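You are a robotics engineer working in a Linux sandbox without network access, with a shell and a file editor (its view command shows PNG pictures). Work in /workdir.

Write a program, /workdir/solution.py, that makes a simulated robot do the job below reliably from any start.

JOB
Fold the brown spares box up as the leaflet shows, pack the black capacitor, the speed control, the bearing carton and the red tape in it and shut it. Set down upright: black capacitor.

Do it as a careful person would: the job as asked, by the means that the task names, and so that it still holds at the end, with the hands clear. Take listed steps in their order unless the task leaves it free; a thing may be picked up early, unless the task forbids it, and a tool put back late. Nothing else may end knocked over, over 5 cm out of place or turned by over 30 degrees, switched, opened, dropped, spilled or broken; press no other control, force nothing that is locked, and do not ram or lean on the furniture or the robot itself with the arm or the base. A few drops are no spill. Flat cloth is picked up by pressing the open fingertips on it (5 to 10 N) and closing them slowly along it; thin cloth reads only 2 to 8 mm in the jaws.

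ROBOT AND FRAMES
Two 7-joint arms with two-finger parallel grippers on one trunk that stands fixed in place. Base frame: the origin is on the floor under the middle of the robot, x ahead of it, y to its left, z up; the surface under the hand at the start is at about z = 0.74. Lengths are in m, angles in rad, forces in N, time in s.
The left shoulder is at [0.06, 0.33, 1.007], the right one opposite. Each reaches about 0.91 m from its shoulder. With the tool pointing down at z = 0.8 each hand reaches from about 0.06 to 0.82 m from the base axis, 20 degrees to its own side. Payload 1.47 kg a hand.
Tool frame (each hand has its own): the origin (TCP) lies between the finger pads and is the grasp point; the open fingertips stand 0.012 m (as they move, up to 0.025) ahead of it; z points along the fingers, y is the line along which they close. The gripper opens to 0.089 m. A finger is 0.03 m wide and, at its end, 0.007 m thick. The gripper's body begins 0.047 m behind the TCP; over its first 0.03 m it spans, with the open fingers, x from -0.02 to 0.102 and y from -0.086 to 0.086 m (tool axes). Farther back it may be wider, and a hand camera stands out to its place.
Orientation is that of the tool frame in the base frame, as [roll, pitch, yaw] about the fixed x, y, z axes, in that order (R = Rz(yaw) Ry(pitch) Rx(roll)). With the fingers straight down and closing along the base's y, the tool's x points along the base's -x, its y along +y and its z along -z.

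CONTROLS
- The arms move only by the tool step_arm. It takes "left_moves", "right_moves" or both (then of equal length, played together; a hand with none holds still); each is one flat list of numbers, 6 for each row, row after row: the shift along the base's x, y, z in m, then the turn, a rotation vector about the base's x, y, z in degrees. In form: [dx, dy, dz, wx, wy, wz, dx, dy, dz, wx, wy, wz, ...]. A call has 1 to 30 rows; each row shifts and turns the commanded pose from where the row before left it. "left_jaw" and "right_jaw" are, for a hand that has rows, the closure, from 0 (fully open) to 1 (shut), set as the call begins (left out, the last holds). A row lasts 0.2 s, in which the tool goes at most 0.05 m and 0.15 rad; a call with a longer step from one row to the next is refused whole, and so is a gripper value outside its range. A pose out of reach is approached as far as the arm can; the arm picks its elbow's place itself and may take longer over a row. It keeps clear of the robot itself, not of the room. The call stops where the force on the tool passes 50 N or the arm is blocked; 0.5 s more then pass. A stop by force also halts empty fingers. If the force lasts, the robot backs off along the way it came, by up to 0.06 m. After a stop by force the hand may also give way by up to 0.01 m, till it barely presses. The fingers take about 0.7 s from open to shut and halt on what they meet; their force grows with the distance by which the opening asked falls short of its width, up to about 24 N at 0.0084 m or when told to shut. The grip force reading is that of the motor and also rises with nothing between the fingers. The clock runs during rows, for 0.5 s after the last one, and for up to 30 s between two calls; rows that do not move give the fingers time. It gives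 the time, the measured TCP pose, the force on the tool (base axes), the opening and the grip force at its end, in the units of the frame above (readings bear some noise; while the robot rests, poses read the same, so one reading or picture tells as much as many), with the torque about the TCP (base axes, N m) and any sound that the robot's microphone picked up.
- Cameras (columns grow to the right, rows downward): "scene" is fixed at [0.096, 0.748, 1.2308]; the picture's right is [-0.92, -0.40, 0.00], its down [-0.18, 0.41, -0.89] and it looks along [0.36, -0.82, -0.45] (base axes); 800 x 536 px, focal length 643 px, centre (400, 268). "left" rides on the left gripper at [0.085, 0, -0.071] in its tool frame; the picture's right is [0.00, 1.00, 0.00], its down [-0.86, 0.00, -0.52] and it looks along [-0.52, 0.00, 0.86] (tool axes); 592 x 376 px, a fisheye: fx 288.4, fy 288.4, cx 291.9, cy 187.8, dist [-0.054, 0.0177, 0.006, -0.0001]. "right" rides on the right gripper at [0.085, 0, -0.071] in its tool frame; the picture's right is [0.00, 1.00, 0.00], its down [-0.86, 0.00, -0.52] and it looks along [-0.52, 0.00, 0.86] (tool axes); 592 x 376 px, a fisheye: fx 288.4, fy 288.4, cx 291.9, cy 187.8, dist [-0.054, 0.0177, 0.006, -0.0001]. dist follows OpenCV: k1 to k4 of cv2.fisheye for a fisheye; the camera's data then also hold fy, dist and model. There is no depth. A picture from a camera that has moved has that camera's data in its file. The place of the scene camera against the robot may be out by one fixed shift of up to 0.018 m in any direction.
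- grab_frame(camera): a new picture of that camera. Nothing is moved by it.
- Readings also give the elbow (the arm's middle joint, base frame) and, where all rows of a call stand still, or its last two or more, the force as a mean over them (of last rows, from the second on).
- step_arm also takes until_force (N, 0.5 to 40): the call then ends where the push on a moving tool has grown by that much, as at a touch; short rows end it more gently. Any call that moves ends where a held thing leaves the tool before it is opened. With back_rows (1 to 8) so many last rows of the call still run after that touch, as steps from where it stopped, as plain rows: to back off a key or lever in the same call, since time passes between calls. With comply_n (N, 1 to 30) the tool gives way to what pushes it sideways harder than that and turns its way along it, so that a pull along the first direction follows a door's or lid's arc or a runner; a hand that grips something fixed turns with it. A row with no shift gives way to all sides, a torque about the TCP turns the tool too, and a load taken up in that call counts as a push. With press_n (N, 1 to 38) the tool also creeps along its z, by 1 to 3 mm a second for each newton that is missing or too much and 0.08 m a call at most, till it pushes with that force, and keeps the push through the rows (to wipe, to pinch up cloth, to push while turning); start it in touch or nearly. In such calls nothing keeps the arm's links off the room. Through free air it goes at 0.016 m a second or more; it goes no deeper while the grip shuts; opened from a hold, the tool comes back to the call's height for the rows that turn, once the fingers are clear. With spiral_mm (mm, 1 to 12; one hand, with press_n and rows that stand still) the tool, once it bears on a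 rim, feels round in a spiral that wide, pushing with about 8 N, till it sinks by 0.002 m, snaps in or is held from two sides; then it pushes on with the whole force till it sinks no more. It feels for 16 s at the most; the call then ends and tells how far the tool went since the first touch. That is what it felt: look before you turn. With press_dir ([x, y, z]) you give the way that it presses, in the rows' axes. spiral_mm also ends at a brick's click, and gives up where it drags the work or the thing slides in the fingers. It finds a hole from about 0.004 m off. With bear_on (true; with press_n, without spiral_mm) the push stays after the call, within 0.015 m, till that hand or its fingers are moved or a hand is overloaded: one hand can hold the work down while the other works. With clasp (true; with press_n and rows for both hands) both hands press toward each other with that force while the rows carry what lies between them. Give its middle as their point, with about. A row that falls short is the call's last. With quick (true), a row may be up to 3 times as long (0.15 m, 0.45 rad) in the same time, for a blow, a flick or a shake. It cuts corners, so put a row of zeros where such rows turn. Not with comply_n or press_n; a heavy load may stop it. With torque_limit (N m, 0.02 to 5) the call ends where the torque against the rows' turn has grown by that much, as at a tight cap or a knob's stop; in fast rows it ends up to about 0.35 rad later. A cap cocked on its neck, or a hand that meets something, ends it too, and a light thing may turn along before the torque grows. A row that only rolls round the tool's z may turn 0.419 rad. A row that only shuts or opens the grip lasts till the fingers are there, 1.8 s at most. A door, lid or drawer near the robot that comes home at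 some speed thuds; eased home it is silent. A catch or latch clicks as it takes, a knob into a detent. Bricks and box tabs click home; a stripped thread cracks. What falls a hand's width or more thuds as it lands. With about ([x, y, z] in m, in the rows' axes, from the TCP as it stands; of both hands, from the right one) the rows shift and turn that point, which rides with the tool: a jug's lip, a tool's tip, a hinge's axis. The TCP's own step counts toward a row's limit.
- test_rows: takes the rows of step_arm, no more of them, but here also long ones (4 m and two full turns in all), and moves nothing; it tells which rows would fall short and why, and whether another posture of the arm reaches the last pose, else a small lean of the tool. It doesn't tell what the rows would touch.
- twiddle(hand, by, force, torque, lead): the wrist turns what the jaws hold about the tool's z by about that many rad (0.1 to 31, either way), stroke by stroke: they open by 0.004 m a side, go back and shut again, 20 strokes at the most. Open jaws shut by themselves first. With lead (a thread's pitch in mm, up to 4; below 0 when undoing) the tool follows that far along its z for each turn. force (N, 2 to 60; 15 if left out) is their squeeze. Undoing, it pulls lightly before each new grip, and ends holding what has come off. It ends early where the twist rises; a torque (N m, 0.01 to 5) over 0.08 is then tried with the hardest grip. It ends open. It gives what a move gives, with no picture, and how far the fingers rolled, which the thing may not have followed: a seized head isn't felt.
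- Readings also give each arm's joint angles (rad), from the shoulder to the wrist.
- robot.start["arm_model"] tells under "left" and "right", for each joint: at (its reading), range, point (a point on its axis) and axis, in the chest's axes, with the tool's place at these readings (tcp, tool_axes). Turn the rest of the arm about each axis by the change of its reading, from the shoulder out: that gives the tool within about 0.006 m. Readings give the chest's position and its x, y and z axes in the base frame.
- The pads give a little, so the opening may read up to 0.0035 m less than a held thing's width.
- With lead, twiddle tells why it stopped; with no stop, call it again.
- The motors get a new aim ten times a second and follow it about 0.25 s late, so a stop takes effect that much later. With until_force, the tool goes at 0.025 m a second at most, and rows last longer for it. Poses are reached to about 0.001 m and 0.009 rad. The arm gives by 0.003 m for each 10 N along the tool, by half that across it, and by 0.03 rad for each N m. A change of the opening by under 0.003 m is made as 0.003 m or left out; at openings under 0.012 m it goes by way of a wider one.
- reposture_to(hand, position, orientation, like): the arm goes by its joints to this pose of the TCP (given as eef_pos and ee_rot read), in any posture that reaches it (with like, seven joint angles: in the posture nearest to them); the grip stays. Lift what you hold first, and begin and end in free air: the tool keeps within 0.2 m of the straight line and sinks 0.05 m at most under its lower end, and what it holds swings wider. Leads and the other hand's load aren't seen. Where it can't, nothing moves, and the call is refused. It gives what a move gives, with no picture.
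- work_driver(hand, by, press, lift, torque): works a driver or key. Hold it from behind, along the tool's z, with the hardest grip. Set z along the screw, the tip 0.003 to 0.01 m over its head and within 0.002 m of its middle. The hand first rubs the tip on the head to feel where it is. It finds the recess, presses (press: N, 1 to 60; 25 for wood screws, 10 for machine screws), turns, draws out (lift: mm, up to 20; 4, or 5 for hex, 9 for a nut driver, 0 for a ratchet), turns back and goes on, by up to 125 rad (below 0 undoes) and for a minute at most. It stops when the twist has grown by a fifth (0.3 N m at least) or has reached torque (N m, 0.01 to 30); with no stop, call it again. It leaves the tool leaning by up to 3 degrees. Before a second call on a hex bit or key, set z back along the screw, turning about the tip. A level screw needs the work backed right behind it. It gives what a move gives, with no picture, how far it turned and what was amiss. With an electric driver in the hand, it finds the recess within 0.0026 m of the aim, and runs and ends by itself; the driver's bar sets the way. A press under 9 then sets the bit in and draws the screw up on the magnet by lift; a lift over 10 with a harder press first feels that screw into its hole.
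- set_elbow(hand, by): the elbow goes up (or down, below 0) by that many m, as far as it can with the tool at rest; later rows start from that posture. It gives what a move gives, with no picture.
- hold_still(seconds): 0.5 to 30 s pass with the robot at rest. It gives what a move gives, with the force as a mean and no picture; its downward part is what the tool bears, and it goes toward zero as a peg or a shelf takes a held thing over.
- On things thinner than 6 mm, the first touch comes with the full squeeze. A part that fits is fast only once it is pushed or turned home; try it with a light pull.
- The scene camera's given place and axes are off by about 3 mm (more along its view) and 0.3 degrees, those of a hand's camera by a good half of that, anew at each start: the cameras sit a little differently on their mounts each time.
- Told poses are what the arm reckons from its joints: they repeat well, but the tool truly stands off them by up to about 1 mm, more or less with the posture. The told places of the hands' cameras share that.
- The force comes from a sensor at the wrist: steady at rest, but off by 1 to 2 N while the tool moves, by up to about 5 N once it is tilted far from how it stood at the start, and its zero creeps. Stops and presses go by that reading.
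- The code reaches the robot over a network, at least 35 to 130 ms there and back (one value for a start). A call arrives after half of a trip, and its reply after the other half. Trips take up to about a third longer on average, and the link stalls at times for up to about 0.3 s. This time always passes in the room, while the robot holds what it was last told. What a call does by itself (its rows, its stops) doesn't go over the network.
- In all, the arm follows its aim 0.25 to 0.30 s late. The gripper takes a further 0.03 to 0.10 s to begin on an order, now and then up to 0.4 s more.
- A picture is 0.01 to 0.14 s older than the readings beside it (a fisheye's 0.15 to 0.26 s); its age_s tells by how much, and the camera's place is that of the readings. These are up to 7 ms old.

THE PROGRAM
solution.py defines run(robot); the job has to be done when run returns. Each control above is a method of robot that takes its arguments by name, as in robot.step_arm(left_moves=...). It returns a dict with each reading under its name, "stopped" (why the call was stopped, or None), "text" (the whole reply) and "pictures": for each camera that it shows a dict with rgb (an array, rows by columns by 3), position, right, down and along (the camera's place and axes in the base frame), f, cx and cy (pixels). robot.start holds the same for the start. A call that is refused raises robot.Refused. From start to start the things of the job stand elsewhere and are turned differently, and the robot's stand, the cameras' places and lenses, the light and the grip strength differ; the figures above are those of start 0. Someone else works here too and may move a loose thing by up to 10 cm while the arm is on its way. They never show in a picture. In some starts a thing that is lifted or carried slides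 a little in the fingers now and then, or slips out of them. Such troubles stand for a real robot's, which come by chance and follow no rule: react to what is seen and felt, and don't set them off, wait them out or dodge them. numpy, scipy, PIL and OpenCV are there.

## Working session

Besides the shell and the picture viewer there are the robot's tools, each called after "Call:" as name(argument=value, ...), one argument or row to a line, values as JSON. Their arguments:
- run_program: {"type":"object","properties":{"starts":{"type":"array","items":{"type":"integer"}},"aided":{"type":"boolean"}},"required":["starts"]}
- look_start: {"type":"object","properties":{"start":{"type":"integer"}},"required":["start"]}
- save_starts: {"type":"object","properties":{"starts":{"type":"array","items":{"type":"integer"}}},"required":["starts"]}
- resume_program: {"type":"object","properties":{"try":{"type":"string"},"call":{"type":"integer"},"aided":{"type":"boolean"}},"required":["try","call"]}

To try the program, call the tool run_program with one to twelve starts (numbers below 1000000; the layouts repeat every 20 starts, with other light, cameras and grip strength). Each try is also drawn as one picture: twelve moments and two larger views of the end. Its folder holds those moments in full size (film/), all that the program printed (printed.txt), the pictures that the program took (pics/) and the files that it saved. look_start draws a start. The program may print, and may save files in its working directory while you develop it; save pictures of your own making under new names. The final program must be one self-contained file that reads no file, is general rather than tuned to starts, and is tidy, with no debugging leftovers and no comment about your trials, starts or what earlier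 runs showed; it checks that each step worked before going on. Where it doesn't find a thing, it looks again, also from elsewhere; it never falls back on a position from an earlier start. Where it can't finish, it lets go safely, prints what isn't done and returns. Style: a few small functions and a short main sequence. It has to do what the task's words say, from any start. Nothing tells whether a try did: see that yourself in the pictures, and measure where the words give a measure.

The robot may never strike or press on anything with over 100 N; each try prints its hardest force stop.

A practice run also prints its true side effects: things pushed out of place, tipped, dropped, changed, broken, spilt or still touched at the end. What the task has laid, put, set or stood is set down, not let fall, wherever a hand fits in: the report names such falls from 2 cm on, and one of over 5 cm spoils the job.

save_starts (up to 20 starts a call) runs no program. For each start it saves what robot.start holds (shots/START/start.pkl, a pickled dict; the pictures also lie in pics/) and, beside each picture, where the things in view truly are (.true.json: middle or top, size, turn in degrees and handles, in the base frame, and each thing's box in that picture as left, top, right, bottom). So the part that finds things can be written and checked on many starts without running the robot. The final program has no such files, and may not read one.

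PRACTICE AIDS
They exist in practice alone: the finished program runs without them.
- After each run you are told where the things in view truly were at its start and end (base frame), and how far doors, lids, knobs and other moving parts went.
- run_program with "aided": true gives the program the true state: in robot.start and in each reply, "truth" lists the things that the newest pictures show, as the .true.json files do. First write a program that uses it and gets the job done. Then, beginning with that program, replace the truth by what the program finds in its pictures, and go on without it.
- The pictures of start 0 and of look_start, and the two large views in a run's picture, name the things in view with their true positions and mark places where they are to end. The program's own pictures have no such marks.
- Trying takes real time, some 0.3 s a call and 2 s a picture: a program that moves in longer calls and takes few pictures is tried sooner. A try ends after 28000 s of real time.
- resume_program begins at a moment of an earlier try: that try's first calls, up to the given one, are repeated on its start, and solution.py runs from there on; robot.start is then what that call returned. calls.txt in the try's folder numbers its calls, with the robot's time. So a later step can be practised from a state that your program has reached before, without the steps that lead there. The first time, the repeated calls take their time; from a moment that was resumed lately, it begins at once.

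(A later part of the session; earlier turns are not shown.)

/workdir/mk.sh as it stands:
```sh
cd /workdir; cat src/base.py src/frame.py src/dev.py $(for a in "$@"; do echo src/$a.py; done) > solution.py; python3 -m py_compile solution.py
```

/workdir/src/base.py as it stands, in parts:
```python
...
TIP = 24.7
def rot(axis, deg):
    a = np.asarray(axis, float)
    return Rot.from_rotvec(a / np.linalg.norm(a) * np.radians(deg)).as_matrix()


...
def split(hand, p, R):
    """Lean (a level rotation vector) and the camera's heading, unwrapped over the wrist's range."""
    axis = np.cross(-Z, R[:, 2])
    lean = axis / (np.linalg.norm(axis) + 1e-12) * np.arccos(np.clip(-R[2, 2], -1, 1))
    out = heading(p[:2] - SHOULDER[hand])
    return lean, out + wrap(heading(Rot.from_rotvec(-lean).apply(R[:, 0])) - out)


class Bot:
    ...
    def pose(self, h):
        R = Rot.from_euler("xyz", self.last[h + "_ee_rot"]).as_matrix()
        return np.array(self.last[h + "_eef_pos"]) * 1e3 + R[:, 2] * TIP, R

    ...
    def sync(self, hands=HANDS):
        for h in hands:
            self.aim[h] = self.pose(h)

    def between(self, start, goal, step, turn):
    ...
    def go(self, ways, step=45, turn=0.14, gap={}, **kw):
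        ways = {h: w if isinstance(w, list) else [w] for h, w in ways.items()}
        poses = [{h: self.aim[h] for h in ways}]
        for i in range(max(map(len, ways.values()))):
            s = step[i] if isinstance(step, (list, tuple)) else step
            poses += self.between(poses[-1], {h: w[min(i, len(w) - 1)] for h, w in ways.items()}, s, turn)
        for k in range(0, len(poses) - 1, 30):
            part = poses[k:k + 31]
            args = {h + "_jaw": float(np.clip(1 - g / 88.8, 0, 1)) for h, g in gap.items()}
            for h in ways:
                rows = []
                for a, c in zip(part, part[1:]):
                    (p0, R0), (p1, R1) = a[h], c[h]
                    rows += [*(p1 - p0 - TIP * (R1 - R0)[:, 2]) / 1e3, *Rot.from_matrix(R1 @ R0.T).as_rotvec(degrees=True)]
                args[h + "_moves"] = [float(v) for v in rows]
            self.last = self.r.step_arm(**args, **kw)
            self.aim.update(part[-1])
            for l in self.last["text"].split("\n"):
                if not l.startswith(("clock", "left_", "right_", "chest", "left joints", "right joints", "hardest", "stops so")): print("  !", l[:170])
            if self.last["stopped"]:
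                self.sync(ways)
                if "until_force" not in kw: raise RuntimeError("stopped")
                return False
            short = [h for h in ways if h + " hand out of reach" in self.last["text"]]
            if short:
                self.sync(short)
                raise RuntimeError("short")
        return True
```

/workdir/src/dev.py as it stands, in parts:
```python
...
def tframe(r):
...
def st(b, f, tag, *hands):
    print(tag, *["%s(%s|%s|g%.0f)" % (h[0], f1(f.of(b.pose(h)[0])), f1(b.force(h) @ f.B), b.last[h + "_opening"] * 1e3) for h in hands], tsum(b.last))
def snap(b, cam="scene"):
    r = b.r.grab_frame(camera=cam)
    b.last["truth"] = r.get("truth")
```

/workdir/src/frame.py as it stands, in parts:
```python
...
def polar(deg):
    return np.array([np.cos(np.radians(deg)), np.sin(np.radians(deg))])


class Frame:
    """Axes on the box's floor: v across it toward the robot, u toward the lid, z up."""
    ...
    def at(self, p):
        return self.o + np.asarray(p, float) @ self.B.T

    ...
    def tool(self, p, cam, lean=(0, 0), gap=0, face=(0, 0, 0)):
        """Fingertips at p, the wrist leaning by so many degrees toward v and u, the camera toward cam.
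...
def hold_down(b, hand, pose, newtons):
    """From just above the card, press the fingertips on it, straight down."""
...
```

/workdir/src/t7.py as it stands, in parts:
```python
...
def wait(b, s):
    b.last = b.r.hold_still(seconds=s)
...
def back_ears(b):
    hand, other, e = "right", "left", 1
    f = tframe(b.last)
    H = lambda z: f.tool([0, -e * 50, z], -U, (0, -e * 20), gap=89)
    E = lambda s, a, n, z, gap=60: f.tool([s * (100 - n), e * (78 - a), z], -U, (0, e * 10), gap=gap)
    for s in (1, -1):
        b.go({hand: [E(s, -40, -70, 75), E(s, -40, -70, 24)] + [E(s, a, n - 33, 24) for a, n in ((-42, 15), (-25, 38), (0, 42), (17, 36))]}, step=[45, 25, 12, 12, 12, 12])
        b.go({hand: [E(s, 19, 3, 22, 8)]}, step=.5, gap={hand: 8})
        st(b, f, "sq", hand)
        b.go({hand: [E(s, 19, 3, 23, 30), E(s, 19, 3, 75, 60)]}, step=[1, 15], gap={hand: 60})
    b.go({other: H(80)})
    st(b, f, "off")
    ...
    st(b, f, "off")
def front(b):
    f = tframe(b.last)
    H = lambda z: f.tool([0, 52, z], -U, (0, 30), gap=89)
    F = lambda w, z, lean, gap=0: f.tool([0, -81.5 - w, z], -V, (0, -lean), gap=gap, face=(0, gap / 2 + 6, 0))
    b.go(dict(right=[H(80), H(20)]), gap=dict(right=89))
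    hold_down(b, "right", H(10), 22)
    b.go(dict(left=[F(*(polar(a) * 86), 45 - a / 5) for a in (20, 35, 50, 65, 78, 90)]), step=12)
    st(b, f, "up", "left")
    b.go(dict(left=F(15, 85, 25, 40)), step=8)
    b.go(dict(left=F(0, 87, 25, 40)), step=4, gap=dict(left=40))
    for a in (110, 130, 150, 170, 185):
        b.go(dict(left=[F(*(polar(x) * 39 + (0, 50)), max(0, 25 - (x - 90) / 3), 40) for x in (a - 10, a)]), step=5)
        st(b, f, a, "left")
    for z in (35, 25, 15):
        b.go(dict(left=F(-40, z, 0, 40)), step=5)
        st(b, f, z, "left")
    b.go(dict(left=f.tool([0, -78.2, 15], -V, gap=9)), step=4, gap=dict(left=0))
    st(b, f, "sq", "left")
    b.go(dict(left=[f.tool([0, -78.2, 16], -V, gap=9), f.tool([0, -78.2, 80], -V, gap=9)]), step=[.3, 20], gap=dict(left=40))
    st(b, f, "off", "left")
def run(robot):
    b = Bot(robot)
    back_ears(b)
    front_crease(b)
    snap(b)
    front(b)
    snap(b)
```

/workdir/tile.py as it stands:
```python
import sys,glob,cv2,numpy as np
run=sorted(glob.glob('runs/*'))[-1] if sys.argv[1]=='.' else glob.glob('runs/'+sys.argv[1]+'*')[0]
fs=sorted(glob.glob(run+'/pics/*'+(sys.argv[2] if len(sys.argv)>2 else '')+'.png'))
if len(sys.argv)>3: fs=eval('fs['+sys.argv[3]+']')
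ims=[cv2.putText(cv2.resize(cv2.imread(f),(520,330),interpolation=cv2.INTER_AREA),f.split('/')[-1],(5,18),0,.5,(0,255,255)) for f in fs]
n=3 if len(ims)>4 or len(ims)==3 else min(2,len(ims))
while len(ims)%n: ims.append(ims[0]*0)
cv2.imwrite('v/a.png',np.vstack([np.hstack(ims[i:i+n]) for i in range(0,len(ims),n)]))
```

Call:
resume_program(
  try="025_start3",
  call=64,
  aided=true,
)

```text
start 3: the program ran to its end; ended at 171 s after 11 calls; force stops 0; side effects: spares box is still touched; spares box inner is still touched; spares box right back ear is still touched; spares box left back ear is still touched; picture: runs/026_start3/film.png
truly, at the start (base frame, m): brown spares box middle [0.589, 0.152, 0.741], turned 166.0 degrees; black capacitor middle [0.624, -0.295, 0.768], turned -155.0 degrees; brown spares box inside top [0.588, 0.15, 0.743], turned 166.0 degrees; speed control middle [0.58, -0.422, 0.77], turned -166.0 degrees; bearing carton middle [0.659, -0.394, 0.764], turned -152.0 degrees; red tape middle [0.546, -0.326, 0.761], turned -160.0 degrees; brown spares box right back ear middle [0.446, 0.079, 0.741], turned to 0.0 degrees (shut 90.0, open 0.0); brown spares box right side middle [0.472, 0.182, 0.741], turned to 0.0 degrees (shut 90.0, open 0.0); brown spares box back wall middle [0.563, 0.049, 0.741], turned to -0.0 degrees (shut 90.0, open 0.0); brown spares box right lid wing middle [0.43, -0.024, 0.741], turned to 0.0 degrees (shut 90.0, open 0.0); brown spares box right front ear middle [0.498, 0.286, 0.741], turned to -0.0 degrees (shut 90.0, open 0.0); brown spares box lid middle [0.538, -0.048, 0.741], turned to 0.0 degrees (shut 90.0, open 0.0); brown spares box front wall middle [0.615, 0.254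, 0.741], turned to -0.0 degrees (shut 90.0, open 0.0); brown spares box wall top middle [0.622, 0.281, 0.741], turned to -0.0 degrees (shut 90.0, open 0.0); brown spares box left back ear middle [0.68, 0.02, 0.741], turned to 0.0 degrees (shut 90.0, open 0.0); brown spares box left side middle [0.706, 0.122, 0.741], turned to 0.0 degrees (shut 90.0, open 0.0)
truly, at the end (base frame, m): brown spares box middle [0.469, 0.158, 0.742], turned 179.0 degrees; black capacitor middle [0.624, -0.295, 0.768], turned -155.0 degrees; brown spares box inside top [0.469, 0.157, 0.743], turned 179.0 degrees; bearing carton middle [0.659, -0.394, 0.764], turned -152.0 degrees; brown spares box inner wall middle [0.47, 0.224, 0.816], turned to 12.8 degrees (shut 90.0, open 0.0); brown spares box wall top middle [0.47, 0.238, 0.793], turned to 19.2 degrees (shut 90.0, open 0.0); brown spares box back wall middle [0.467, 0.052, 0.742], turned to 1.4 degrees (shut 90.0, open 0.0); brown spares box front wall middle [0.47, 0.239, 0.766], turned to 90.8 degrees (shut 90.0, open 0.0); brown spares box left back ear middle [0.544, 0.071, 0.771], turned to 72.9 degrees (shut 90.0, open 0.0); brown spares box right back ear middle [0.398, 0.077, 0.764], turned to 81.3 degrees (shut 90.0, open 0.0); brown spares box left front ear middle [0.544, 0.233, 0.772], turned to 93.6 degrees (shut 90.0, open 0.0); brown spares box right front ear middle [0.404, 0.235, 0.765], turned to 94.6 degrees (shut 90.0, open 0.0); brown spares box left side middle [0.571, 0.156, 0.765], turned to 76.5 degrees (shut 90.0, open 0.0); brown spares box right side middle [0.373, 0.16, 0.766], turned to 92.0 degrees (shut 90.0, open 0.0); brown spares box lid middle [0.465, -0.048, 0.744], turned to -0.3 degrees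 (shut 90.0, open 0.0); brown spares box left lid wing middle [0.575, -0.053, 0.744], turned to 1.3 degrees (shut 90.0, open 0.0)
truly, parts that move: brown spares box right back ear turns from 90 (shut) to 0 (open) degrees: 0 at the start, -11.5 to 172 on the way, 81.3 at the end; brown spares box right side turns from 90 (shut) to 0 (open) degrees: 0 at the start, 0 to 92 on the way, 92 at the end; brown spares box back wall turns from 90 (shut) to 0 (open) degrees: -0 at the start, -0 to 3.4 on the way, 1.4 at the end; brown spares box right lid wing turns from 90 (shut) to 0 (open) degrees: 0 at the start, 0 to 0 on the way, 0 at the end; brown spares box right front ear turns from 90 (shut) to 0 (open) degrees: -0 at the start, -0 to 94.6 on the way, 94.6 at the end; brown spares box lid turns from 90 (shut) to 0 (open) degrees: 0 at the start, -1.1 to 0 on the way, -0.3 at the end; brown spares box front wall turns from 90 (shut) to 0 (open) degrees: -0 at the start, -0 to 90.8 on the way, 90.8 at the end; brown spares box wall top turns from 90 (shut) to 0 (open) degrees: -0 at the start, -0 to 19.2 on the way, 19.2 at the end
110 l(-0.5,-92.9,78.4|0.4,-2.6,0.4|g40) BW 3 FW 91 IW 7 LBE 74 LFE 92 LS 76 RBE 82 RFE 91 RS 92 WT 9 box 469,158,746 179 t3
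130 l(-0.3,-82.8,74.9|0.1,-3.2,2.0|g41) BW 2 FW 91 IW 12 LBE 74 LFE 93 LS 76 RBE 81 RFE 95 RS 92 WT 15 box 469,158,744 179 t2
150 l(-0.4,-74.0,67.4|-0.7,-3.4,2.7|g42) BW 1 FW 91 IW 13 LBE 73 LFE 94 LS 76 LW 1 RBE 81 RFE 95 RS 92 WT 19 box 469,158,742 179 t0
```

```bash
cd /workdir && python3 tile.py . left
```

```text
(no output)
```

View /workdir/v/a.png

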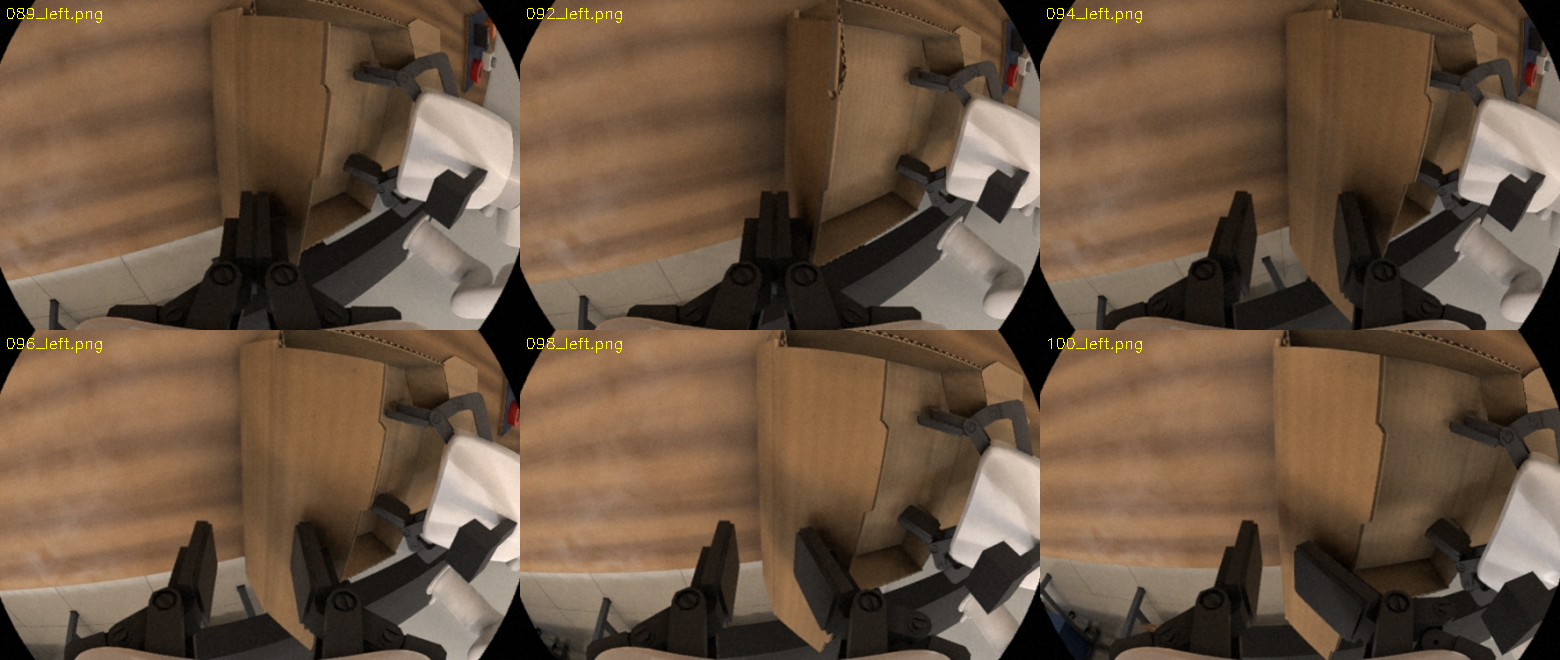

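```bash
cd /workdir
python3 - <<'E'
s=open('/workdir/src/t7.py').read()
s=s.replace("[E(s, 19, 3, 23, 30), E(s, 19, 3, 75, 60)]}, step=[1, 15]","[E(s, 19, 34, 24), E(s, 19, 34, 75, 60)]}, step=[12, 15]")
a,c=s.index('def front(b)'),s.index('def run')
s=s[:a]+'''def front(b):
    f = tframe(b.last)
    H = lambda z: f.tool([0, 40, z], -V, (0, 35))
    F = lambda w, z, lean, gap=0: f.tool([0, -81.5 - w, z], -V, (0, -lean), gap=gap, face=(0, gap / 2 + 6, 0))
    b.go(dict(right=[H(90), H(15)]), gap=dict(right=0))
    hold_down(b, "right", H(6), 22)
    b.go(dict(left=[F(*(polar(a) * 86), 45 - a / 5) for a in (20, 35, 50, 65, 78, 90)]), step=12)
    st(b, f, "up", "left")
    for a in (130, 170):
        b.go(dict(left=[F(*(polar(x) * 39 + (0, 50)), max(0, 25 - (x - 90) / 3)) for x in (a - 25, a - 12, a)]), step=8)
        st(b, f, a, "left")
    b.go(dict(left=F(-36, 33, 0)), step=6)
    wait(b, 4)
    st(b, f, "pre", "left")
    snap(b, "left")
    b.go(dict(left=F(-32, 53, 0)), step=6)
    b.go(dict(left=F(-40, 54, 0, 40)), gap=dict(left=40))
    st(b, f, "open", "left")
    snap(b, "left")
    for z in (30, 15):
        b.go(dict(left=F(-42, z, 0, 40)), step=5)
        st(b, f, z, "left")
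    snap(b, "left")
    b.go(dict(left=f.tool([0, -78.2, 15], -V, gap=9)), step=6, gap=dict(left=0))
    st(b, f, "sq", "left")
    snap(b, "left")
    b.go(dict(left=[f.tool([0, -78.2, 16], -V, gap=9), f.tool([0, -78.2, 80], -V, gap=9)]), step=[.3, 20], gap=dict(left=40))
    st(b, f, "off", "left")
    snap(b, "left")
'''+s[c:]
open('/workdir/src/t7.py','w').write(s)
E
sh mk.sh t7
```

```text
(no output)
```

Call:
resume_program(
  try="024_start3",
  call=42,
  aided=true,
)

```text
start 3: the program ran to its end; ended at 184 s after 38 calls; force stops 0; side effects: spares box is still touched; picture: runs/027_start3/film.png
truly, at the start (base frame, m): brown spares box middle [0.589, 0.152, 0.741], turned 166.0 degrees; black capacitor middle [0.624, -0.295, 0.768], turned -155.0 degrees; brown spares box inside top [0.588, 0.15, 0.743], turned 166.0 degrees; speed control middle [0.58, -0.422, 0.77], turned -166.0 degrees; bearing carton middle [0.659, -0.394, 0.764], turned -152.0 degrees; red tape middle [0.546, -0.326, 0.761], turned -160.0 degrees; brown spares box right back ear middle [0.446, 0.079, 0.741], turned to 0.0 degrees (shut 90.0, open 0.0); brown spares box right side middle [0.472, 0.182, 0.741], turned to 0.0 degrees (shut 90.0, open 0.0); brown spares box back wall middle [0.563, 0.049, 0.741], turned to -0.0 degrees (shut 90.0, open 0.0); brown spares box right lid wing middle [0.43, -0.024, 0.741], turned to 0.0 degrees (shut 90.0, open 0.0); brown spares box right front ear middle [0.498, 0.286, 0.741], turned to -0.0 degrees (shut 90.0, open 0.0); brown spares box lid middle [0.538, -0.048, 0.741], turned to 0.0 degrees (shut 90.0, open 0.0); brown spares box front wall middle [0.615, 0.254, 0.741], turned to -0.0 degrees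 (shut 90.0, open 0.0); brown spares box wall top middle [0.622, 0.281, 0.741], turned to -0.0 degrees (shut 90.0, open 0.0); brown spares box left back ear middle [0.68, 0.02, 0.741], turned to 0.0 degrees (shut 90.0, open 0.0); brown spares box left side middle [0.706, 0.122, 0.741], turned to 0.0 degrees (shut 90.0, open 0.0)
truly, at the end (base frame, m): brown spares box middle [0.472, 0.158, 0.741], turned 179.0 degrees; black capacitor middle [0.624, -0.295, 0.768], turned -155.0 degrees; brown spares box inside top [0.472, 0.157, 0.743], turned 179.0 degrees; speed control middle [0.58, -0.422, 0.77], turned -166.0 degrees; bearing carton middle [0.659, -0.394, 0.764], turned -152.0 degrees; brown spares box inner wall middle [0.474, 0.249, 0.799], turned to 37.8 degrees (shut 90.0, open 0.0); brown spares box back wall middle [0.47, 0.053, 0.742], turned to 1.2 degrees (shut 90.0, open 0.0); brown spares box wall top middle [0.474, 0.269, 0.782], turned to 56.2 degrees (shut 90.0, open 0.0); brown spares box right back ear middle [0.4, 0.083, 0.767], turned to 92.5 degrees (shut 90.0, open 0.0); brown spares box left back ear middle [0.543, 0.08, 0.769], turned to 93.1 degrees (shut 90.0, open 0.0); brown spares box front wall middle [0.474, 0.255, 0.76], turned to 51.0 degrees (shut 90.0, open 0.0); brown spares box left front ear middle [0.544, 0.236, 0.769], turned to 87.3 degrees (shut 90.0, open 0.0); brown spares box right front ear middle [0.405, 0.238, 0.767], turned to 88.8 degrees (shut 90.0, open 0.0); brown spares box right side middle [0.374, 0.16, 0.766], turned to 86.9 degrees (shut 90.0, open 0.0); brown spares box left side middle [0.572, 0.156, 0.765], turned to 82.4 degrees (shut 90.0, open 0.0); brown spares box lid middle [0.468, -0.048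, 0.743], turned to -0.9 degrees (shut 90.0, open 0.0)
truly, parts that move: brown spares box right back ear turns from 90 (shut) to 0 (open) degrees: 0 at the start, -11.5 to 172 on the way, 92.5 at the end; brown spares box right side turns from 90 (shut) to 0 (open) degrees: 0 at the start, 0 to 91.9 on the way, 86.9 at the end; brown spares box back wall turns from 90 (shut) to 0 (open) degrees: -0 at the start, -0 to 1.7 on the way, 1.2 at the end; brown spares box right lid wing turns from 90 (shut) to 0 (open) degrees: 0 at the start, 0 to 0 on the way, 0 at the end; brown spares box right front ear turns from 90 (shut) to 0 (open) degrees: -0 at the start, -0 to 108.2 on the way, 88.8 at the end; brown spares box lid turns from 90 (shut) to 0 (open) degrees: 0 at the start, -0.9 to 0 on the way, -0.9 at the end; brown spares box front wall turns from 90 (shut) to 0 (open) degrees: -0 at the start, -0 to 91.3 on the way, 51 at the end; brown spares box wall top turns from 90 (shut) to 0 (open) degrees: -0 at the start, -0 to 98.3 on the way, 56.2 at the end
sq r(96.6,59.8,21.3|-0.7,1.1,-1.1|g9) LFE 85 LS 75 RBE 172 RFE 86 RS 86 box 473,158,742 179 t0
sq r(-95.6,59.5,21.6|3.3,1.1,-0.1|g8) BW 1 LBE 172 LFE 85 LS 88 RBE 93 RFE 86 RS 87 box 473,158,741 179 t0
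off LBE 93 LFE 85 LS 82 RBE 92 RFE 86 RS 87 box 472,158,741 179 t0
tip r(96.7,0.7,54.7|0.9,-0.3,0.0|g3) BW 2 LBE 93 LFE 85 LS 82 RBE 92 RFE 86 RS 82 box 471,158,758 179 t8
under l(64.6,-173.6,6.8|-0.1,-0.7,-0.3|g0) r(96.5,0.9,54.5|1.1,0.0,-0.2|g3) BW 2 FW 4 IW 2 LBE 93 LFE 85 LS 82 RBE 92 RFE 86 RS 82 WT 2 box 471,157,758 179 t8
down l(64.5,-170.1,21.2|0.4,-2.7,-0.9|g0) r(95.7,-0.5,24.5|3.4,3.9,16.1|g3) BW 2 FW 17 IW 7 LBE 93 LFE 85 LS 82 RBE 92 RFE 86 RS 91 WT 8 box 473,158,744 178 t2
up l(64.5,-89.0,82.1|0.2,-2.0,0.4|g0) r(95.3,-0.8,24.4|2.8,3.5,15.7|g3) BW 2 FW 83 IW 6 LBE 93 LFE 88 LS 82 RBE 92 RFE 89 RS 92 WT 7 box 473,159,744 178 t2
off BW 1 FW 39 IW 1 LBE 93 LFE 88 LS 82 RBE 92 RFE 89 RS 87 WT 1 box 472,158,741 179 t0
 hold 1 [ 0.   0.  20.8]
up l(-0.5,-87.3,83.8|-0.8,-1.5,-0.4|g0) BW 1 FW 88 IW 4 LBE 93 LFE 89 LS 82 RBE 92 RFE 89 RS 87 WT 5 box 472,158,741 179 t0
130 l(-1.0,-63.4,80.2|-0.6,-4.5,1.4|g0) BW 1 FW 91 IW 13 LBE 93 LFE 97 LS 82 RBE 92 RFE 108 RS 86 WT 22 box 472,158,741 179 t0
170 l(-1.8,-48.3,60.4|-0.7,-2.0,4.0|g0) BW 1 FW 91 IW 14 LBE 93 LFE 99 LS 84 RBE 92 RFE 108 RS 86 WT 61 box 472,158,741 179 t0
pre l(-1.9,-49.1,38.0|1.1,1.3,7.2|g0) BW 1 FW 90 IW 18 LBE 93 LFE 92 LS 91 RBE 92 RFE 91 RS 91 WT 98 box 472,158,741 179 t0
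open l(-0.2,-66.8,54.3|-0.1,-0.1,1.6|g40) BW 1 FW 84 IW 10 LBE 93 LFE 91 LS 87 LW 1 RBE 92 RFE 92 RS 87 WT 81 box 472,158,741 179 t0
30 l(-0.7,-65.0,33.1|1.3,0.4,6.2|g41) BW 1 FW 87 IW 25 LBE 93 LFE 92 LS 91 LW 1 RBE 92 RFE 92 RS 91 WT 94 box 472,158,741 179 t0
15 l(-1.3,-64.6,17.2|-0.4,1.4,4.4|g41) BW 1 FW 88 IW 48 LBE 93 LFE 90 LS 91 LW 1 RBE 92 RFE 90 RS 91 WT 93 box 472,158,741 179 t0
sq l(-1.3,-73.5,17.3|-0.7,6.2,1.7|g20) BW 1 FW 89 IW 73 LBE 93 LFE 90 LS 89 LW 1 RBE 92 RFE 90 RS 90 WT 89 box 472,158,741 179 t0
off l(0.1,-78.7,80.4|-0.2,-0.2,-0.3|g40) BW 1 FW 51 IW 38 LBE 93 LFE 87 LS 82 LW 1 RBE 92 RFE 89 RS 87 WT 56 box 472,158,741 179 t0
```

```bash
cd /workdir && python3 tile.py . "" -6:
```

```text
(no output)
```

View /workdir/v/a.png

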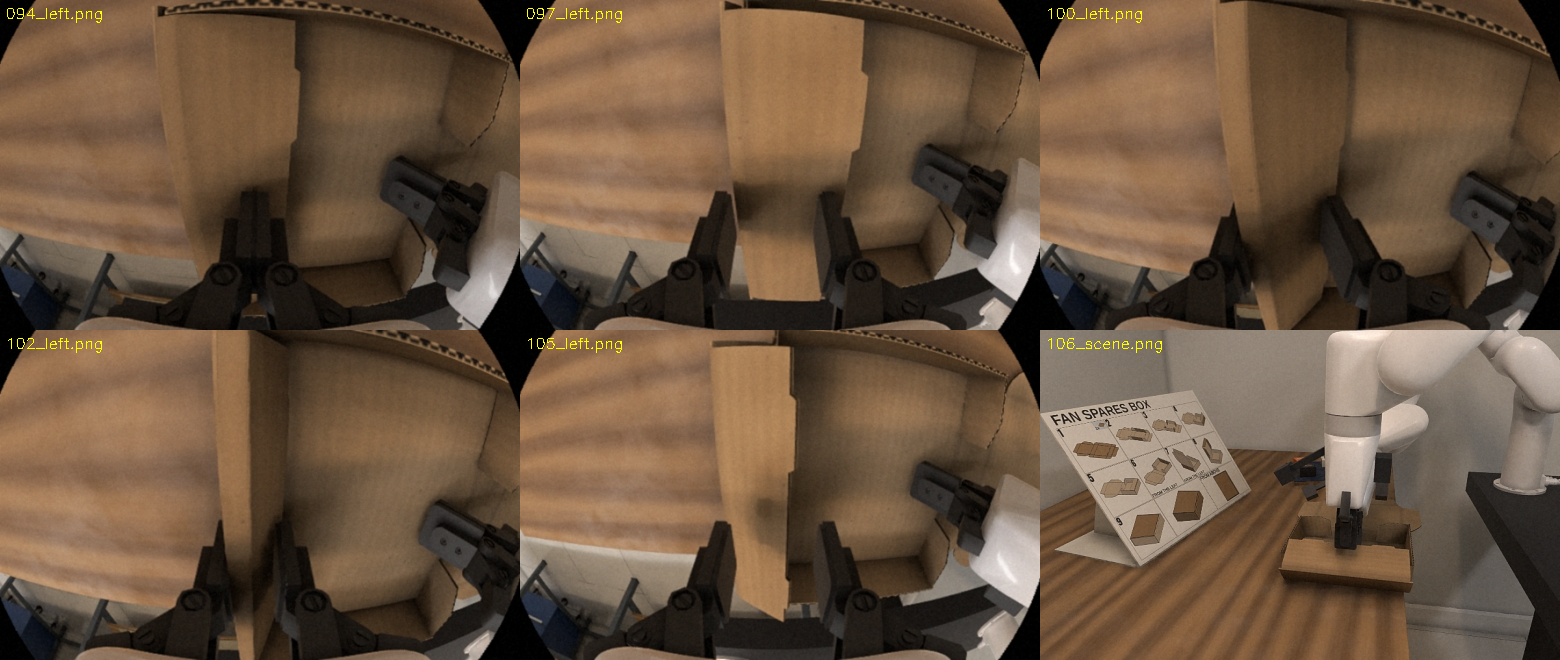

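```bash
cd /workdir && tr '\n' ';' < runs/027_start3/calls.txt | sed 's/ s step_arm//g' | cut -c540-; cat > src/t8.py <<'E'
V, U = np.array([1., 0]), np.array([0., 1])
def wait(b, s):
    b.last = b.r.hold_still(seconds=s)
def run(robot):
    b = Bot(robot)
    f = Frame(472, 158, -91)
    G = lambda u, z, lean=0: f.tool([0, u, z], -V, (0, lean), gap=9)
    def rep(t):
        st(b, f, t + " %.1f" % b.last["left_finger_force"], "left")
    b.go(dict(left=G(-76, 15)), step=6, gap=dict(left=0)); rep("sq")
    wait(b, 2); rep("wait")
    b.go(dict(left=G(-76, 19)), step=2); rep("up")
    b.go(dict(left=G(-76, 15)), step=2); rep("back")
    b.go(dict(left=G(-86, 15)), step=2); rep("pull")
    b.go(dict(left=G(-76, 15)), step=2); rep("back")
    b.go(dict(left=G(-76, 5)), step=2); rep("down")
    b.go(dict(left=G(-76, 15)), step=2); rep("back")
    b.go(dict(left=G(-76, 8)), step=2, gap=dict(left=28)); rep("open")
    b.go(dict(left=G(-77, 8)), step=.2, gap=dict(left=0)); rep("sq")
E
sh mk.sh t8
```

```text
60 155.0 s grab_frame;61 158.8;62 160.6;63 161.6;64 164.8;65 166.4;66 168.2;67 169.6;68 174.1 s hold_still;69 174.1 s grab_frame;70 175.5;71 176.3;72 176.4 s grab_frame;73 178.0;74 179.2;75 179.2 s grab_frame;76 180.4;77 180.5 s grab_frame;78 183.7;79 183.7 s grab_frame;80 183.8 s grab_frame;
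```

Call:
resume_program(
  try="027_start3",
  call=74,
  aided=true,
)

```text
start 3: the program ran to its end; ended at 194 s after 10 calls; force stops 0; side effects: spares box is still touched; spares box front is still touched; spares box inner is still touched; picture: runs/028_start3/film.png
truly, at the start (base frame, m): brown spares box middle [0.589, 0.152, 0.741], turned 166.0 degrees; black capacitor middle [0.624, -0.295, 0.768], turned -155.0 degrees; brown spares box inside top [0.588, 0.15, 0.743], turned 166.0 degrees; speed control middle [0.58, -0.422, 0.77], turned -166.0 degrees; bearing carton middle [0.659, -0.394, 0.764], turned -152.0 degrees; red tape middle [0.546, -0.326, 0.761], turned -160.0 degrees; brown spares box right back ear middle [0.446, 0.079, 0.741], turned to 0.0 degrees (shut 90.0, open 0.0); brown spares box right side middle [0.472, 0.182, 0.741], turned to 0.0 degrees (shut 90.0, open 0.0); brown spares box back wall middle [0.563, 0.049, 0.741], turned to -0.0 degrees (shut 90.0, open 0.0); brown spares box right lid wing middle [0.43, -0.024, 0.741], turned to 0.0 degrees (shut 90.0, open 0.0); brown spares box right front ear middle [0.498, 0.286, 0.741], turned to -0.0 degrees (shut 90.0, open 0.0); brown spares box lid middle [0.538, -0.048, 0.741], turned to 0.0 degrees (shut 90.0, open 0.0); brown spares box front wall middle [0.615, 0.254, 0.741], turned to -0.0 degrees (shut 90.0, open 0.0); brown spares box wall top middle [0.622, 0.281, 0.741], turned to -0.0 degrees (shut 90.0, open 0.0); brown spares box left back ear middle [0.68, 0.02, 0.741], turned to 0.0 degrees (shut 90.0, open 0.0); brown spares box left side middle [0.706, 0.122, 0.741], turned to 0.0 degrees (shut 90.0, open 0.0)
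truly, at the end (base frame, m): brown spares box middle [0.472, 0.159, 0.741], turned 179.0 degrees; black capacitor middle [0.624, -0.295, 0.768], turned -155.0 degrees; brown spares box inside top [0.472, 0.157, 0.743], turned 179.0 degrees; speed control middle [0.58, -0.422, 0.77], turned -166.0 degrees; bearing carton middle [0.659, -0.394, 0.764], turned -152.0 degrees; red tape middle [0.546, -0.326, 0.761], turned -160.0 degrees; brown spares box inner wall middle [0.473, 0.234, 0.767], turned to 101.9 degrees (shut 90.0, open 0.0); brown spares box front wall middle [0.473, 0.241, 0.766], turned to 90.0 degrees (shut 90.0, open 0.0); brown spares box wall top middle [0.473, 0.237, 0.79], turned to 78.5 degrees (shut 90.0, open 0.0); brown spares box back wall middle [0.47, 0.053, 0.742], turned to 1.2 degrees (shut 90.0, open 0.0); brown spares box left front ear middle [0.541, 0.236, 0.766], turned to 89.6 degrees (shut 90.0, open 0.0); brown spares box right front ear middle [0.405, 0.238, 0.766], turned to 89.6 degrees (shut 90.0, open 0.0); brown spares box left back ear middle [0.54, 0.081, 0.766], turned to 93.1 degrees (shut 90.0, open 0.0); brown spares box right back ear middle [0.4, 0.083, 0.766], turned to 92.5 degrees (shut 90.0, open 0.0); brown spares box left side middle [0.569, 0.157, 0.766], turned to 88.7 degrees (shut 90.0, open 0.0); brown spares box right side middle [0.375, 0.161, 0.766], turned to 88.7 degrees (shut 90.0, open 0.0)
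truly, parts that move: brown spares box right back ear turns from 90 (shut) to 0 (open) degrees: 0 at the start, -11.5 to 172 on the way, 92.5 at the end; brown spares box right side turns from 90 (shut) to 0 (open) degrees: 0 at the start, 0 to 91.9 on the way, 88.7 at the end; brown spares box back wall turns from 90 (shut) to 0 (open) degrees: -0 at the start, -0 to 1.7 on the way, 1.2 at the end; brown spares box right lid wing turns from 90 (shut) to 0 (open) degrees: 0 at the start, 0 to 0 on the way, 0 at the end; brown spares box right front ear turns from 90 (shut) to 0 (open) degrees: -0 at the start, -0 to 108.2 on the way, 89.6 at the end; brown spares box lid turns from 90 (shut) to 0 (open) degrees: 0 at the start, 0 to 0 on the way, 0 at the end; brown spares box front wall turns from 90 (shut) to 0 (open) degrees: -0 at the start, -0 to 91.3 on the way, 90 at the end; brown spares box wall top turns from 90 (shut) to 0 (open) degrees: -0 at the start, -0 to 98.3 on the way, 78.5 at the end
sq 27.9 l(-1.3,-73.6,16.0|-2.6,4.2,5.3|g20) BW 1 FW 89 IW 72 LBE 93 LFE 90 LS 90 RBE 92 RFE 90 RS 90 WT 90 box 472,158,741 179 t0
wait 27.7 l(-1.2,-74.8,16.2|-1.6,2.2,3.7|g18) BW 1 FW 89 IW 84 LBE 93 LFE 90 LS 89 RBE 92 RFE 90 RS 90 WT 82 box 472,158,741 179 t0
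up 27.6 l(-0.7,-75.5,17.2|-3.8,1.9,-2.5|g16) BW 1 FW 89 IW 91 LBE 93 LFE 90 LS 89 RBE 92 RFE 90 RS 90 WT 78 box 472,159,742 179 t0
back 27.8 l(-0.6,-76.8,16.1|-0.8,-0.4,5.0|g14) BW 1 FW 89 IW 99 LBE 93 LFE 90 LS 88 RBE 92 RFE 90 RS 89 WT 73 box 472,159,741 179 t0
pull 27.9 l(-0.7,-79.3,16.1|-1.0,11.8,4.4|g9) BW 1 FW 90 IW 109 LBE 93 LFE 90 LS 88 RBE 92 RFE 90 RS 88 WT 71 box 472,159,741 179 t0
back 27.6 l(-0.7,-79.4,16.1|-0.0,-3.8,6.2|g9) BW 1 FW 90 IW 108 LBE 93 LFE 90 LS 88 RBE 92 RFE 90 RS 88 WT 72 box 472,159,741 179 t0
down 27.9 l(-0.7,-79.3,15.6|11.0,-6.1,30.8|g10) BW 1 FW 90 IW 105 LBE 93 LFE 90 LS 89 RBE 92 RFE 90 RS 89 WT 76 box 472,159,741 179 t0
back 27.7 l(-1.0,-79.4,15.5|1.7,-4.0,9.1|g10) BW 1 FW 90 IW 103 LBE 93 LFE 90 LS 89 RBE 92 RFE 90 RS 89 WT 77 box 472,159,741 179 t0
open 0.0 l(0.6,-77.4,5.7|-0.3,-0.3,-0.3|g28) BW 1 FW 90 IW 101 LBE 93 LFE 90 LS 89 RBE 92 RFE 90 RS 89 WT 78 box 472,159,741 179 t0
sq 28.0 l(1.0,-79.2,5.8|-0.6,-2.3,1.6|g9) BW 1 FW 90 IW 102 LBE 93 LFE 90 LS 89 RBE 92 RFE 90 RS 89 WT 78 box 472,159,741 179 t0
```

```bash
cd /workdir
cat >> src/frame.py <<'E'


def swung(f, pose, point, a, toward, deg):
    """The pose, turned about a point in the sense that takes direction a toward the other one."""
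    R, c = rot(np.cross(f.B @ a, f.B @ toward), deg), f.at(point)
    return c + R @ (pose[0] - c), R @ pose[1]
E
cat > src/t8.py <<'E'
V, U = np.array([1., 0]), np.array([0., 1])
def wait(b, s):
    b.last = b.r.hold_still(seconds=s)
def jaw(b, h, g, rows=1):
    b.go({h: [b.aim[h]] * rows}, gap={h: g})
def latch(b, f):
    G = lambda u, z, lean=0: f.tool([0, u, z], -V, (0, lean), gap=9)
    def rep(t):
        st(b, f, t + " %.1f" % b.last["left_finger_force"], "left")
    b.go(dict(left=G(-73, 6)), step=6, gap=dict(left=26)); rep("half")
    b.go(dict(left=[G(-77, 9), G(-82, 13, -8)]), step=2, gap=dict(left=0)); rep("sq")
    for i in range(4):
        if b.last["left_opening"] < .011: break
        b.go(dict(left=[G(-76, 10), G(-86, 14, -10)]), step=2); rep("wiggle")
    b.go(dict(left=[G(-78, 12), G(-78, 70)]), step=[2, 20], gap=dict(left=30)); rep("open")
    b.go(dict(left=[G(-78, 69), G(-74, 56, 0), G(-74, 41, 0)]), step=[.5, 10, 4], gap=dict(left=0)); rep("press")
    b.go(dict(left=G(-78, 65)), step=10); rep("off")
    b.go(dict(left=[G(-78, 64), G(-78, 22)]), step=[.5, 15], gap=dict(left=30))
    b.sync(["left"])
    b.go(dict(left=G(-78, 22)), step=.5, gap=dict(left=0)); rep("hold")
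    b.go(dict(right=f.tool([0, 60, 90], -V, (0, 35))))
    print([k for k in b.last if not k.startswith(("left", "right"))])
def lid(b, f):
    pitch = lambda pose, a: swung(f, pose, (0, -82.6, 0), Y, Z, a)
    raised = lambda pose, a, c: pitch(swung(f, pose, (0, 81.6, 1.3), Y, Z, c), a)
    G = lambda a, dz=0: pitch(f.tool([0, -78, 22 + dz], -V, gap=9), a)
    def along(v, u, slant=0, gap=0):
        z = -f.B @ np.r_[polar(90 - slant), 0]
        x = -f.B @ np.r_[polar(-slant), 0]
        return f.at([v, u, 1.3]), np.c_[x, np.cross(z, x), z]
    W = lambda s, u: along(s * 116, u, 15 * (s > 0))
    twist = lambda pose, s, d: swung(f, pose, (s * 91.8, 0, 1.3), s * X, Z, d)
    b.go(dict(right=[f.tool([100, 250, 200], -V, (0, 35)), raised(W(1, 345), 33, 0)]), gap=dict(right=50))
    b.go(dict(left=[G(a, -2) for a in (10, 20, 35)]), turn=.08)
    b.go(dict(right=raised(W(1, 243), 33, 0)), step=20)
    snap(b, "right")
    jaw(b, "right", 0, 2)
    st(b, f, "pinch", "left", "right")
    steps = [(25, 12), (12, 30), (0, 50), (0, 70), (0, 90)]
    b.go(dict(left=[G(a, -4) for a, c in steps], right=[raised(W(1, 243), a, c) for a, c in steps]), step=15, turn=.1)
    st(b, f, "up", "left", "right")
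    b.go(dict(right=[raised(twist(W(1, 243), 1, d), 0, c) for d, c in ((15, 78), (35, 66), (55, 54), (70, 42))]), step=15, turn=.1)
    st(b, f, "twist", "left", "right")
    snap(b)
    jaw(b, "right", 50, 2)
    b.go(dict(right=[raised(twist(W(1, 290), 1, 50), 0, 42), raised(W(1, 345), 0, 42), raised(W(-1, 345), 0, 42), raised(W(-1, 243), 0, 42)]), step=[20, 45, 45, 20])
    st(b, f, "far", "left", "right")
    snap(b, "right")
    jaw(b, "right", 0, 2)
    b.go(dict(right=[raised(twist(W(-1, 243), -1, d), 0, 42) for d in (15, 35, 55, 70)]), step=15, turn=.12)
    st(b, f, "twist", "left", "right")
    jaw(b, "right", 50, 2)
    FL = lambda u, d, c: raised(swung(f, along(0, u), (0, 282.6, 1.3), Y, Z, d), 0, c)
    b.go(dict(right=[raised(twist(W(-1, 290), -1, 50), 0, 42), raised(W(-1, 345), 0, 42), FL(345, 0, 42), FL(299, 0, 42)]), step=[20, 45, 45, 20])
    jaw(b, "right", 0, 2)
    st(b, f, "flap", "left", "right")
    b.go(dict(right=[FL(299, d, c) for d, c in ((20, 32), (40, 21), (60, 10), (75, 0))]), step=15)
    st(b, f, "flat", "left", "right")
    jaw(b, "left", 50, 2)
    H = lambda z: f.tool([0, 205, z], U, (0, -35))
    b.go(dict(left=G(0, 110)), step=20)
    st(b, f, "let go", "right")
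    snap(b)
    b.go(dict(left=[f.tool([0, 100, 140], U, (0, -35)), H(50), H(20)]), gap=dict(left=0))
    hold_down(b, "left", H(11), 22)
    jaw(b, "right", 40, 2)
    b.go(dict(right=FL(345, 60, 0)), step=15)
    st(b, f, "held", "left")
    snap(b)
def run(robot):
    b = Bot(robot)
    f = Frame(472, 158, -91)
    latch(b, f)
    lid(b, f)
E
sh mk.sh t8
```

```text
(no output)
```

Call:
resume_program(
  try="027_start3",
  call=74,
  aided=true,
)

```text
start 3: the program crashed; ended at 181 s after 1 calls; force stops 0; side effects: spares box is still touched; spares box front is still touched; spares box inner is still touched; picture: runs/029_start3/film.png
truly, at the start (base frame, m): brown spares box middle [0.589, 0.152, 0.741], turned 166.0 degrees; black capacitor middle [0.624, -0.295, 0.768], turned -155.0 degrees; brown spares box inside top [0.588, 0.15, 0.743], turned 166.0 degrees; speed control middle [0.58, -0.422, 0.77], turned -166.0 degrees; bearing carton middle [0.659, -0.394, 0.764], turned -152.0 degrees; red tape middle [0.546, -0.326, 0.761], turned -160.0 degrees; brown spares box right back ear middle [0.446, 0.079, 0.741], turned to 0.0 degrees (shut 90.0, open 0.0); brown spares box right side middle [0.472, 0.182, 0.741], turned to 0.0 degrees (shut 90.0, open 0.0); brown spares box back wall middle [0.563, 0.049, 0.741], turned to -0.0 degrees (shut 90.0, open 0.0); brown spares box right lid wing middle [0.43, -0.024, 0.741], turned to 0.0 degrees (shut 90.0, open 0.0); brown spares box right front ear middle [0.498, 0.286, 0.741], turned to -0.0 degrees (shut 90.0, open 0.0); brown spares box lid middle [0.538, -0.048, 0.741], turned to 0.0 degrees (shut 90.0, open 0.0); brown spares box front wall middle [0.615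, 0.254, 0.741], turned to -0.0 degrees (shut 90.0, open 0.0); brown spares box wall top middle [0.622, 0.281, 0.741], turned to -0.0 degrees (shut 90.0, open 0.0); brown spares box left back ear middle [0.68, 0.02, 0.741], turned to 0.0 degrees (shut 90.0, open 0.0); brown spares box left side middle [0.706, 0.122, 0.741], turned to 0.0 degrees (shut 90.0, open 0.0)
truly, at the end (base frame, m): brown spares box middle [0.472, 0.158, 0.741], turned 179.0 degrees; black capacitor middle [0.624, -0.295, 0.768], turned -155.0 degrees; brown spares box inside top [0.472, 0.157, 0.743], turned 179.0 degrees; speed control middle [0.58, -0.422, 0.77], turned -166.0 degrees; bearing carton middle [0.659, -0.394, 0.764], turned -152.0 degrees; brown spares box inner wall middle [0.473, 0.225, 0.767], turned to 60.2 degrees (shut 90.0, open 0.0); brown spares box front wall middle [0.474, 0.24, 0.766], turned to 88.7 degrees (shut 90.0, open 0.0); brown spares box wall top middle [0.474, 0.237, 0.789], turned to 97.2 degrees (shut 90.0, open 0.0); brown spares box back wall middle [0.47, 0.053, 0.742], turned to 1.2 degrees (shut 90.0, open 0.0); brown spares box left front ear middle [0.541, 0.235, 0.766], turned to 89.5 degrees (shut 90.0, open 0.0); brown spares box right back ear middle [0.401, 0.083, 0.765], turned to 92.5 degrees (shut 90.0, open 0.0); brown spares box left back ear middle [0.54, 0.08, 0.765], turned to 93.1 degrees (shut 90.0, open 0.0); brown spares box right side middle [0.376, 0.16, 0.766], turned to 90.9 degrees (shut 90.0, open 0.0); brown spares box left side middle [0.569, 0.156, 0.766], turned to 90.0 degrees (shut 90.0, open 0.0); brown spares box lid middle [0.468, -0.048, 0.743], turned to -0.9 degrees (shut 90.0, open 0.0); brown spares box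 left lid wing middle [0.578, -0.053, 0.743], turned to 1.3 degrees (shut 90.0, open 0.0)
truly, parts that move: brown spares box right back ear turns from 90 (shut) to 0 (open) degrees: 0 at the start, 0 to 92.5 on the way, 92.5 at the end; brown spares box right side turns from 90 (shut) to 0 (open) degrees: 0 at the start, 0 to 91.2 on the way, 90.9 at the end; brown spares box back wall turns from 90 (shut) to 0 (open) degrees: -0 at the start, -0 to 1.2 on the way, 1.2 at the end; brown spares box right lid wing turns from 90 (shut) to 0 (open) degrees: 0 at the start, 0 to 0 on the way, 0 at the end; brown spares box right front ear turns from 90 (shut) to 0 (open) degrees: -0 at the start, -0 to 90.5 on the way, 89.6 at the end; brown spares box lid turns from 90 (shut) to 0 (open) degrees: 0 at the start, -0.9 to 0 on the way, -0.9 at the end; brown spares box front wall turns from 90 (shut) to 0 (open) degrees: -0 at the start, -0 to 88.7 on the way, 88.7 at the end; brown spares box wall top turns from 90 (shut) to 0 (open) degrees: -0 at the start, -0 to 97.2 on the way, 97.2 at the end
  ! stopped in row 3 (left hand): the held thing left the tool; the commanded pose is now the measured one
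Traceback (most recent call last):
  File "solution.py", line 265, in run
    latch(b, f)
    ~~~~~^^^^^^
  File "solution.py", line 202, in latch
    b.go(dict(left=G(-73, 6)), step=6, gap=dict(left=26)); rep("half")
    ~~~~^^^^^^^^^^^^^^^^^^^^^^^^^^^^^^^^^^^^^^^^^^^^^^^^^
  File "solution.py", line 88, in go
    if "until_force" not in kw: raise RuntimeError("stopped")
                                ^^^^^^^^^^^^^^^^^^^^^^^^^^^^^
RuntimeError: stopped
```

```bash
cd /workdir && python3 tile.py . "" -6:
```

```text
Traceback (most recent call last):
  File "/workdir/tile.py", line 7, in <module>
    while len(ims)%n: ims.append(ims[0]*0)
          ~~~~~~~~^~
ZeroDivisionError: integer modulo by zero
```

View /workdir/v/a.png

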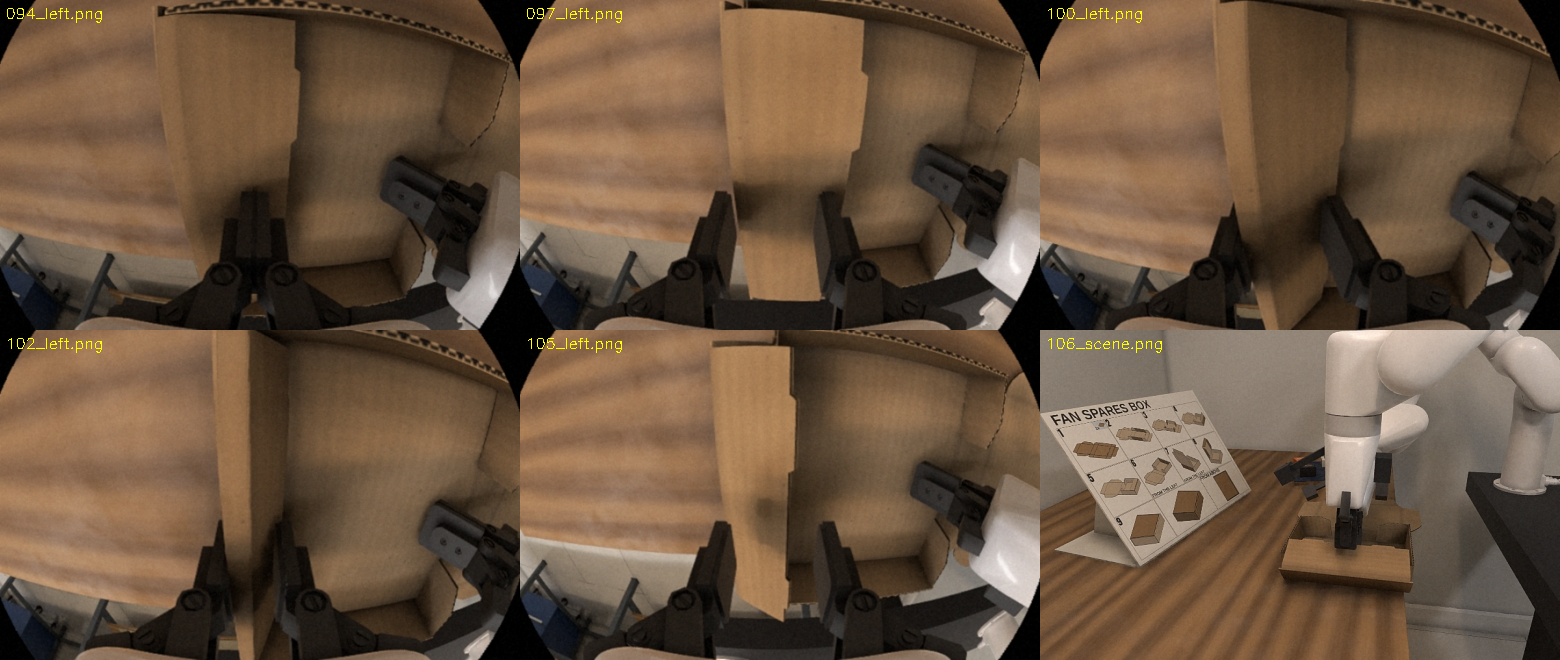

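```bash
cd /workdir && python3 - <<'E'
s=open('src/base.py').read()
a=s.index("        for k in range(0, len(poses) - 1, 30):")
s=s[:a]+'''        poses = poses[1:]
        while poses:
            part, poses = poses[:30], poses[30:]
            args = {h + "_jaw": float(np.clip(1 - g / 88.8, 0, 1)) for h, g in gap.items()}
            for h in ways:
                rows = []
                for a, c in zip([self.aim] + part, part):
                    (p0, R0), (p1, R1) = a[h], c[h]
                    rows += [*(p1 - p0 - TIP * (R1 - R0)[:, 2]) / 1e3, *Rot.from_matrix(R1 @ R0.T).as_rotvec(degrees=True)]
                args[h + "_moves"] = [float(v) for v in rows]
            self.last = self.r.step_arm(**args, **kw)
            self.aim.update(part[-1])
            for l in self.last["text"].split("\\n"):
                if not l.startswith(("clock", "left_", "right_", "chest", "left joints", "right joints", "hardest", "stops so")): print("  !", l[:170])
            slip = re.search(r"row (\\d+) .*held thing left", self.last["text"])
            if slip:
                self.sync(ways)
                rest = part[int(slip[1]) - 1:]
                poses = [*self.between(self.aim, rest[0], 20, turn), *rest[1:], *poses]
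                continue
            if self.last["stopped"]:
                self.sync(ways)
                if "until_force" not in kw: raise RuntimeError("stopped")
                return False
            short = [h for h in ways if h + " hand out of reach" in self.last["text"]]
            if short:
                self.sync(short)
                raise RuntimeError("short")
        return True
'''
open('src/base.py','w').write("import re\n"+s)
E
sh mk.sh t8
```

```text
(no output)
```

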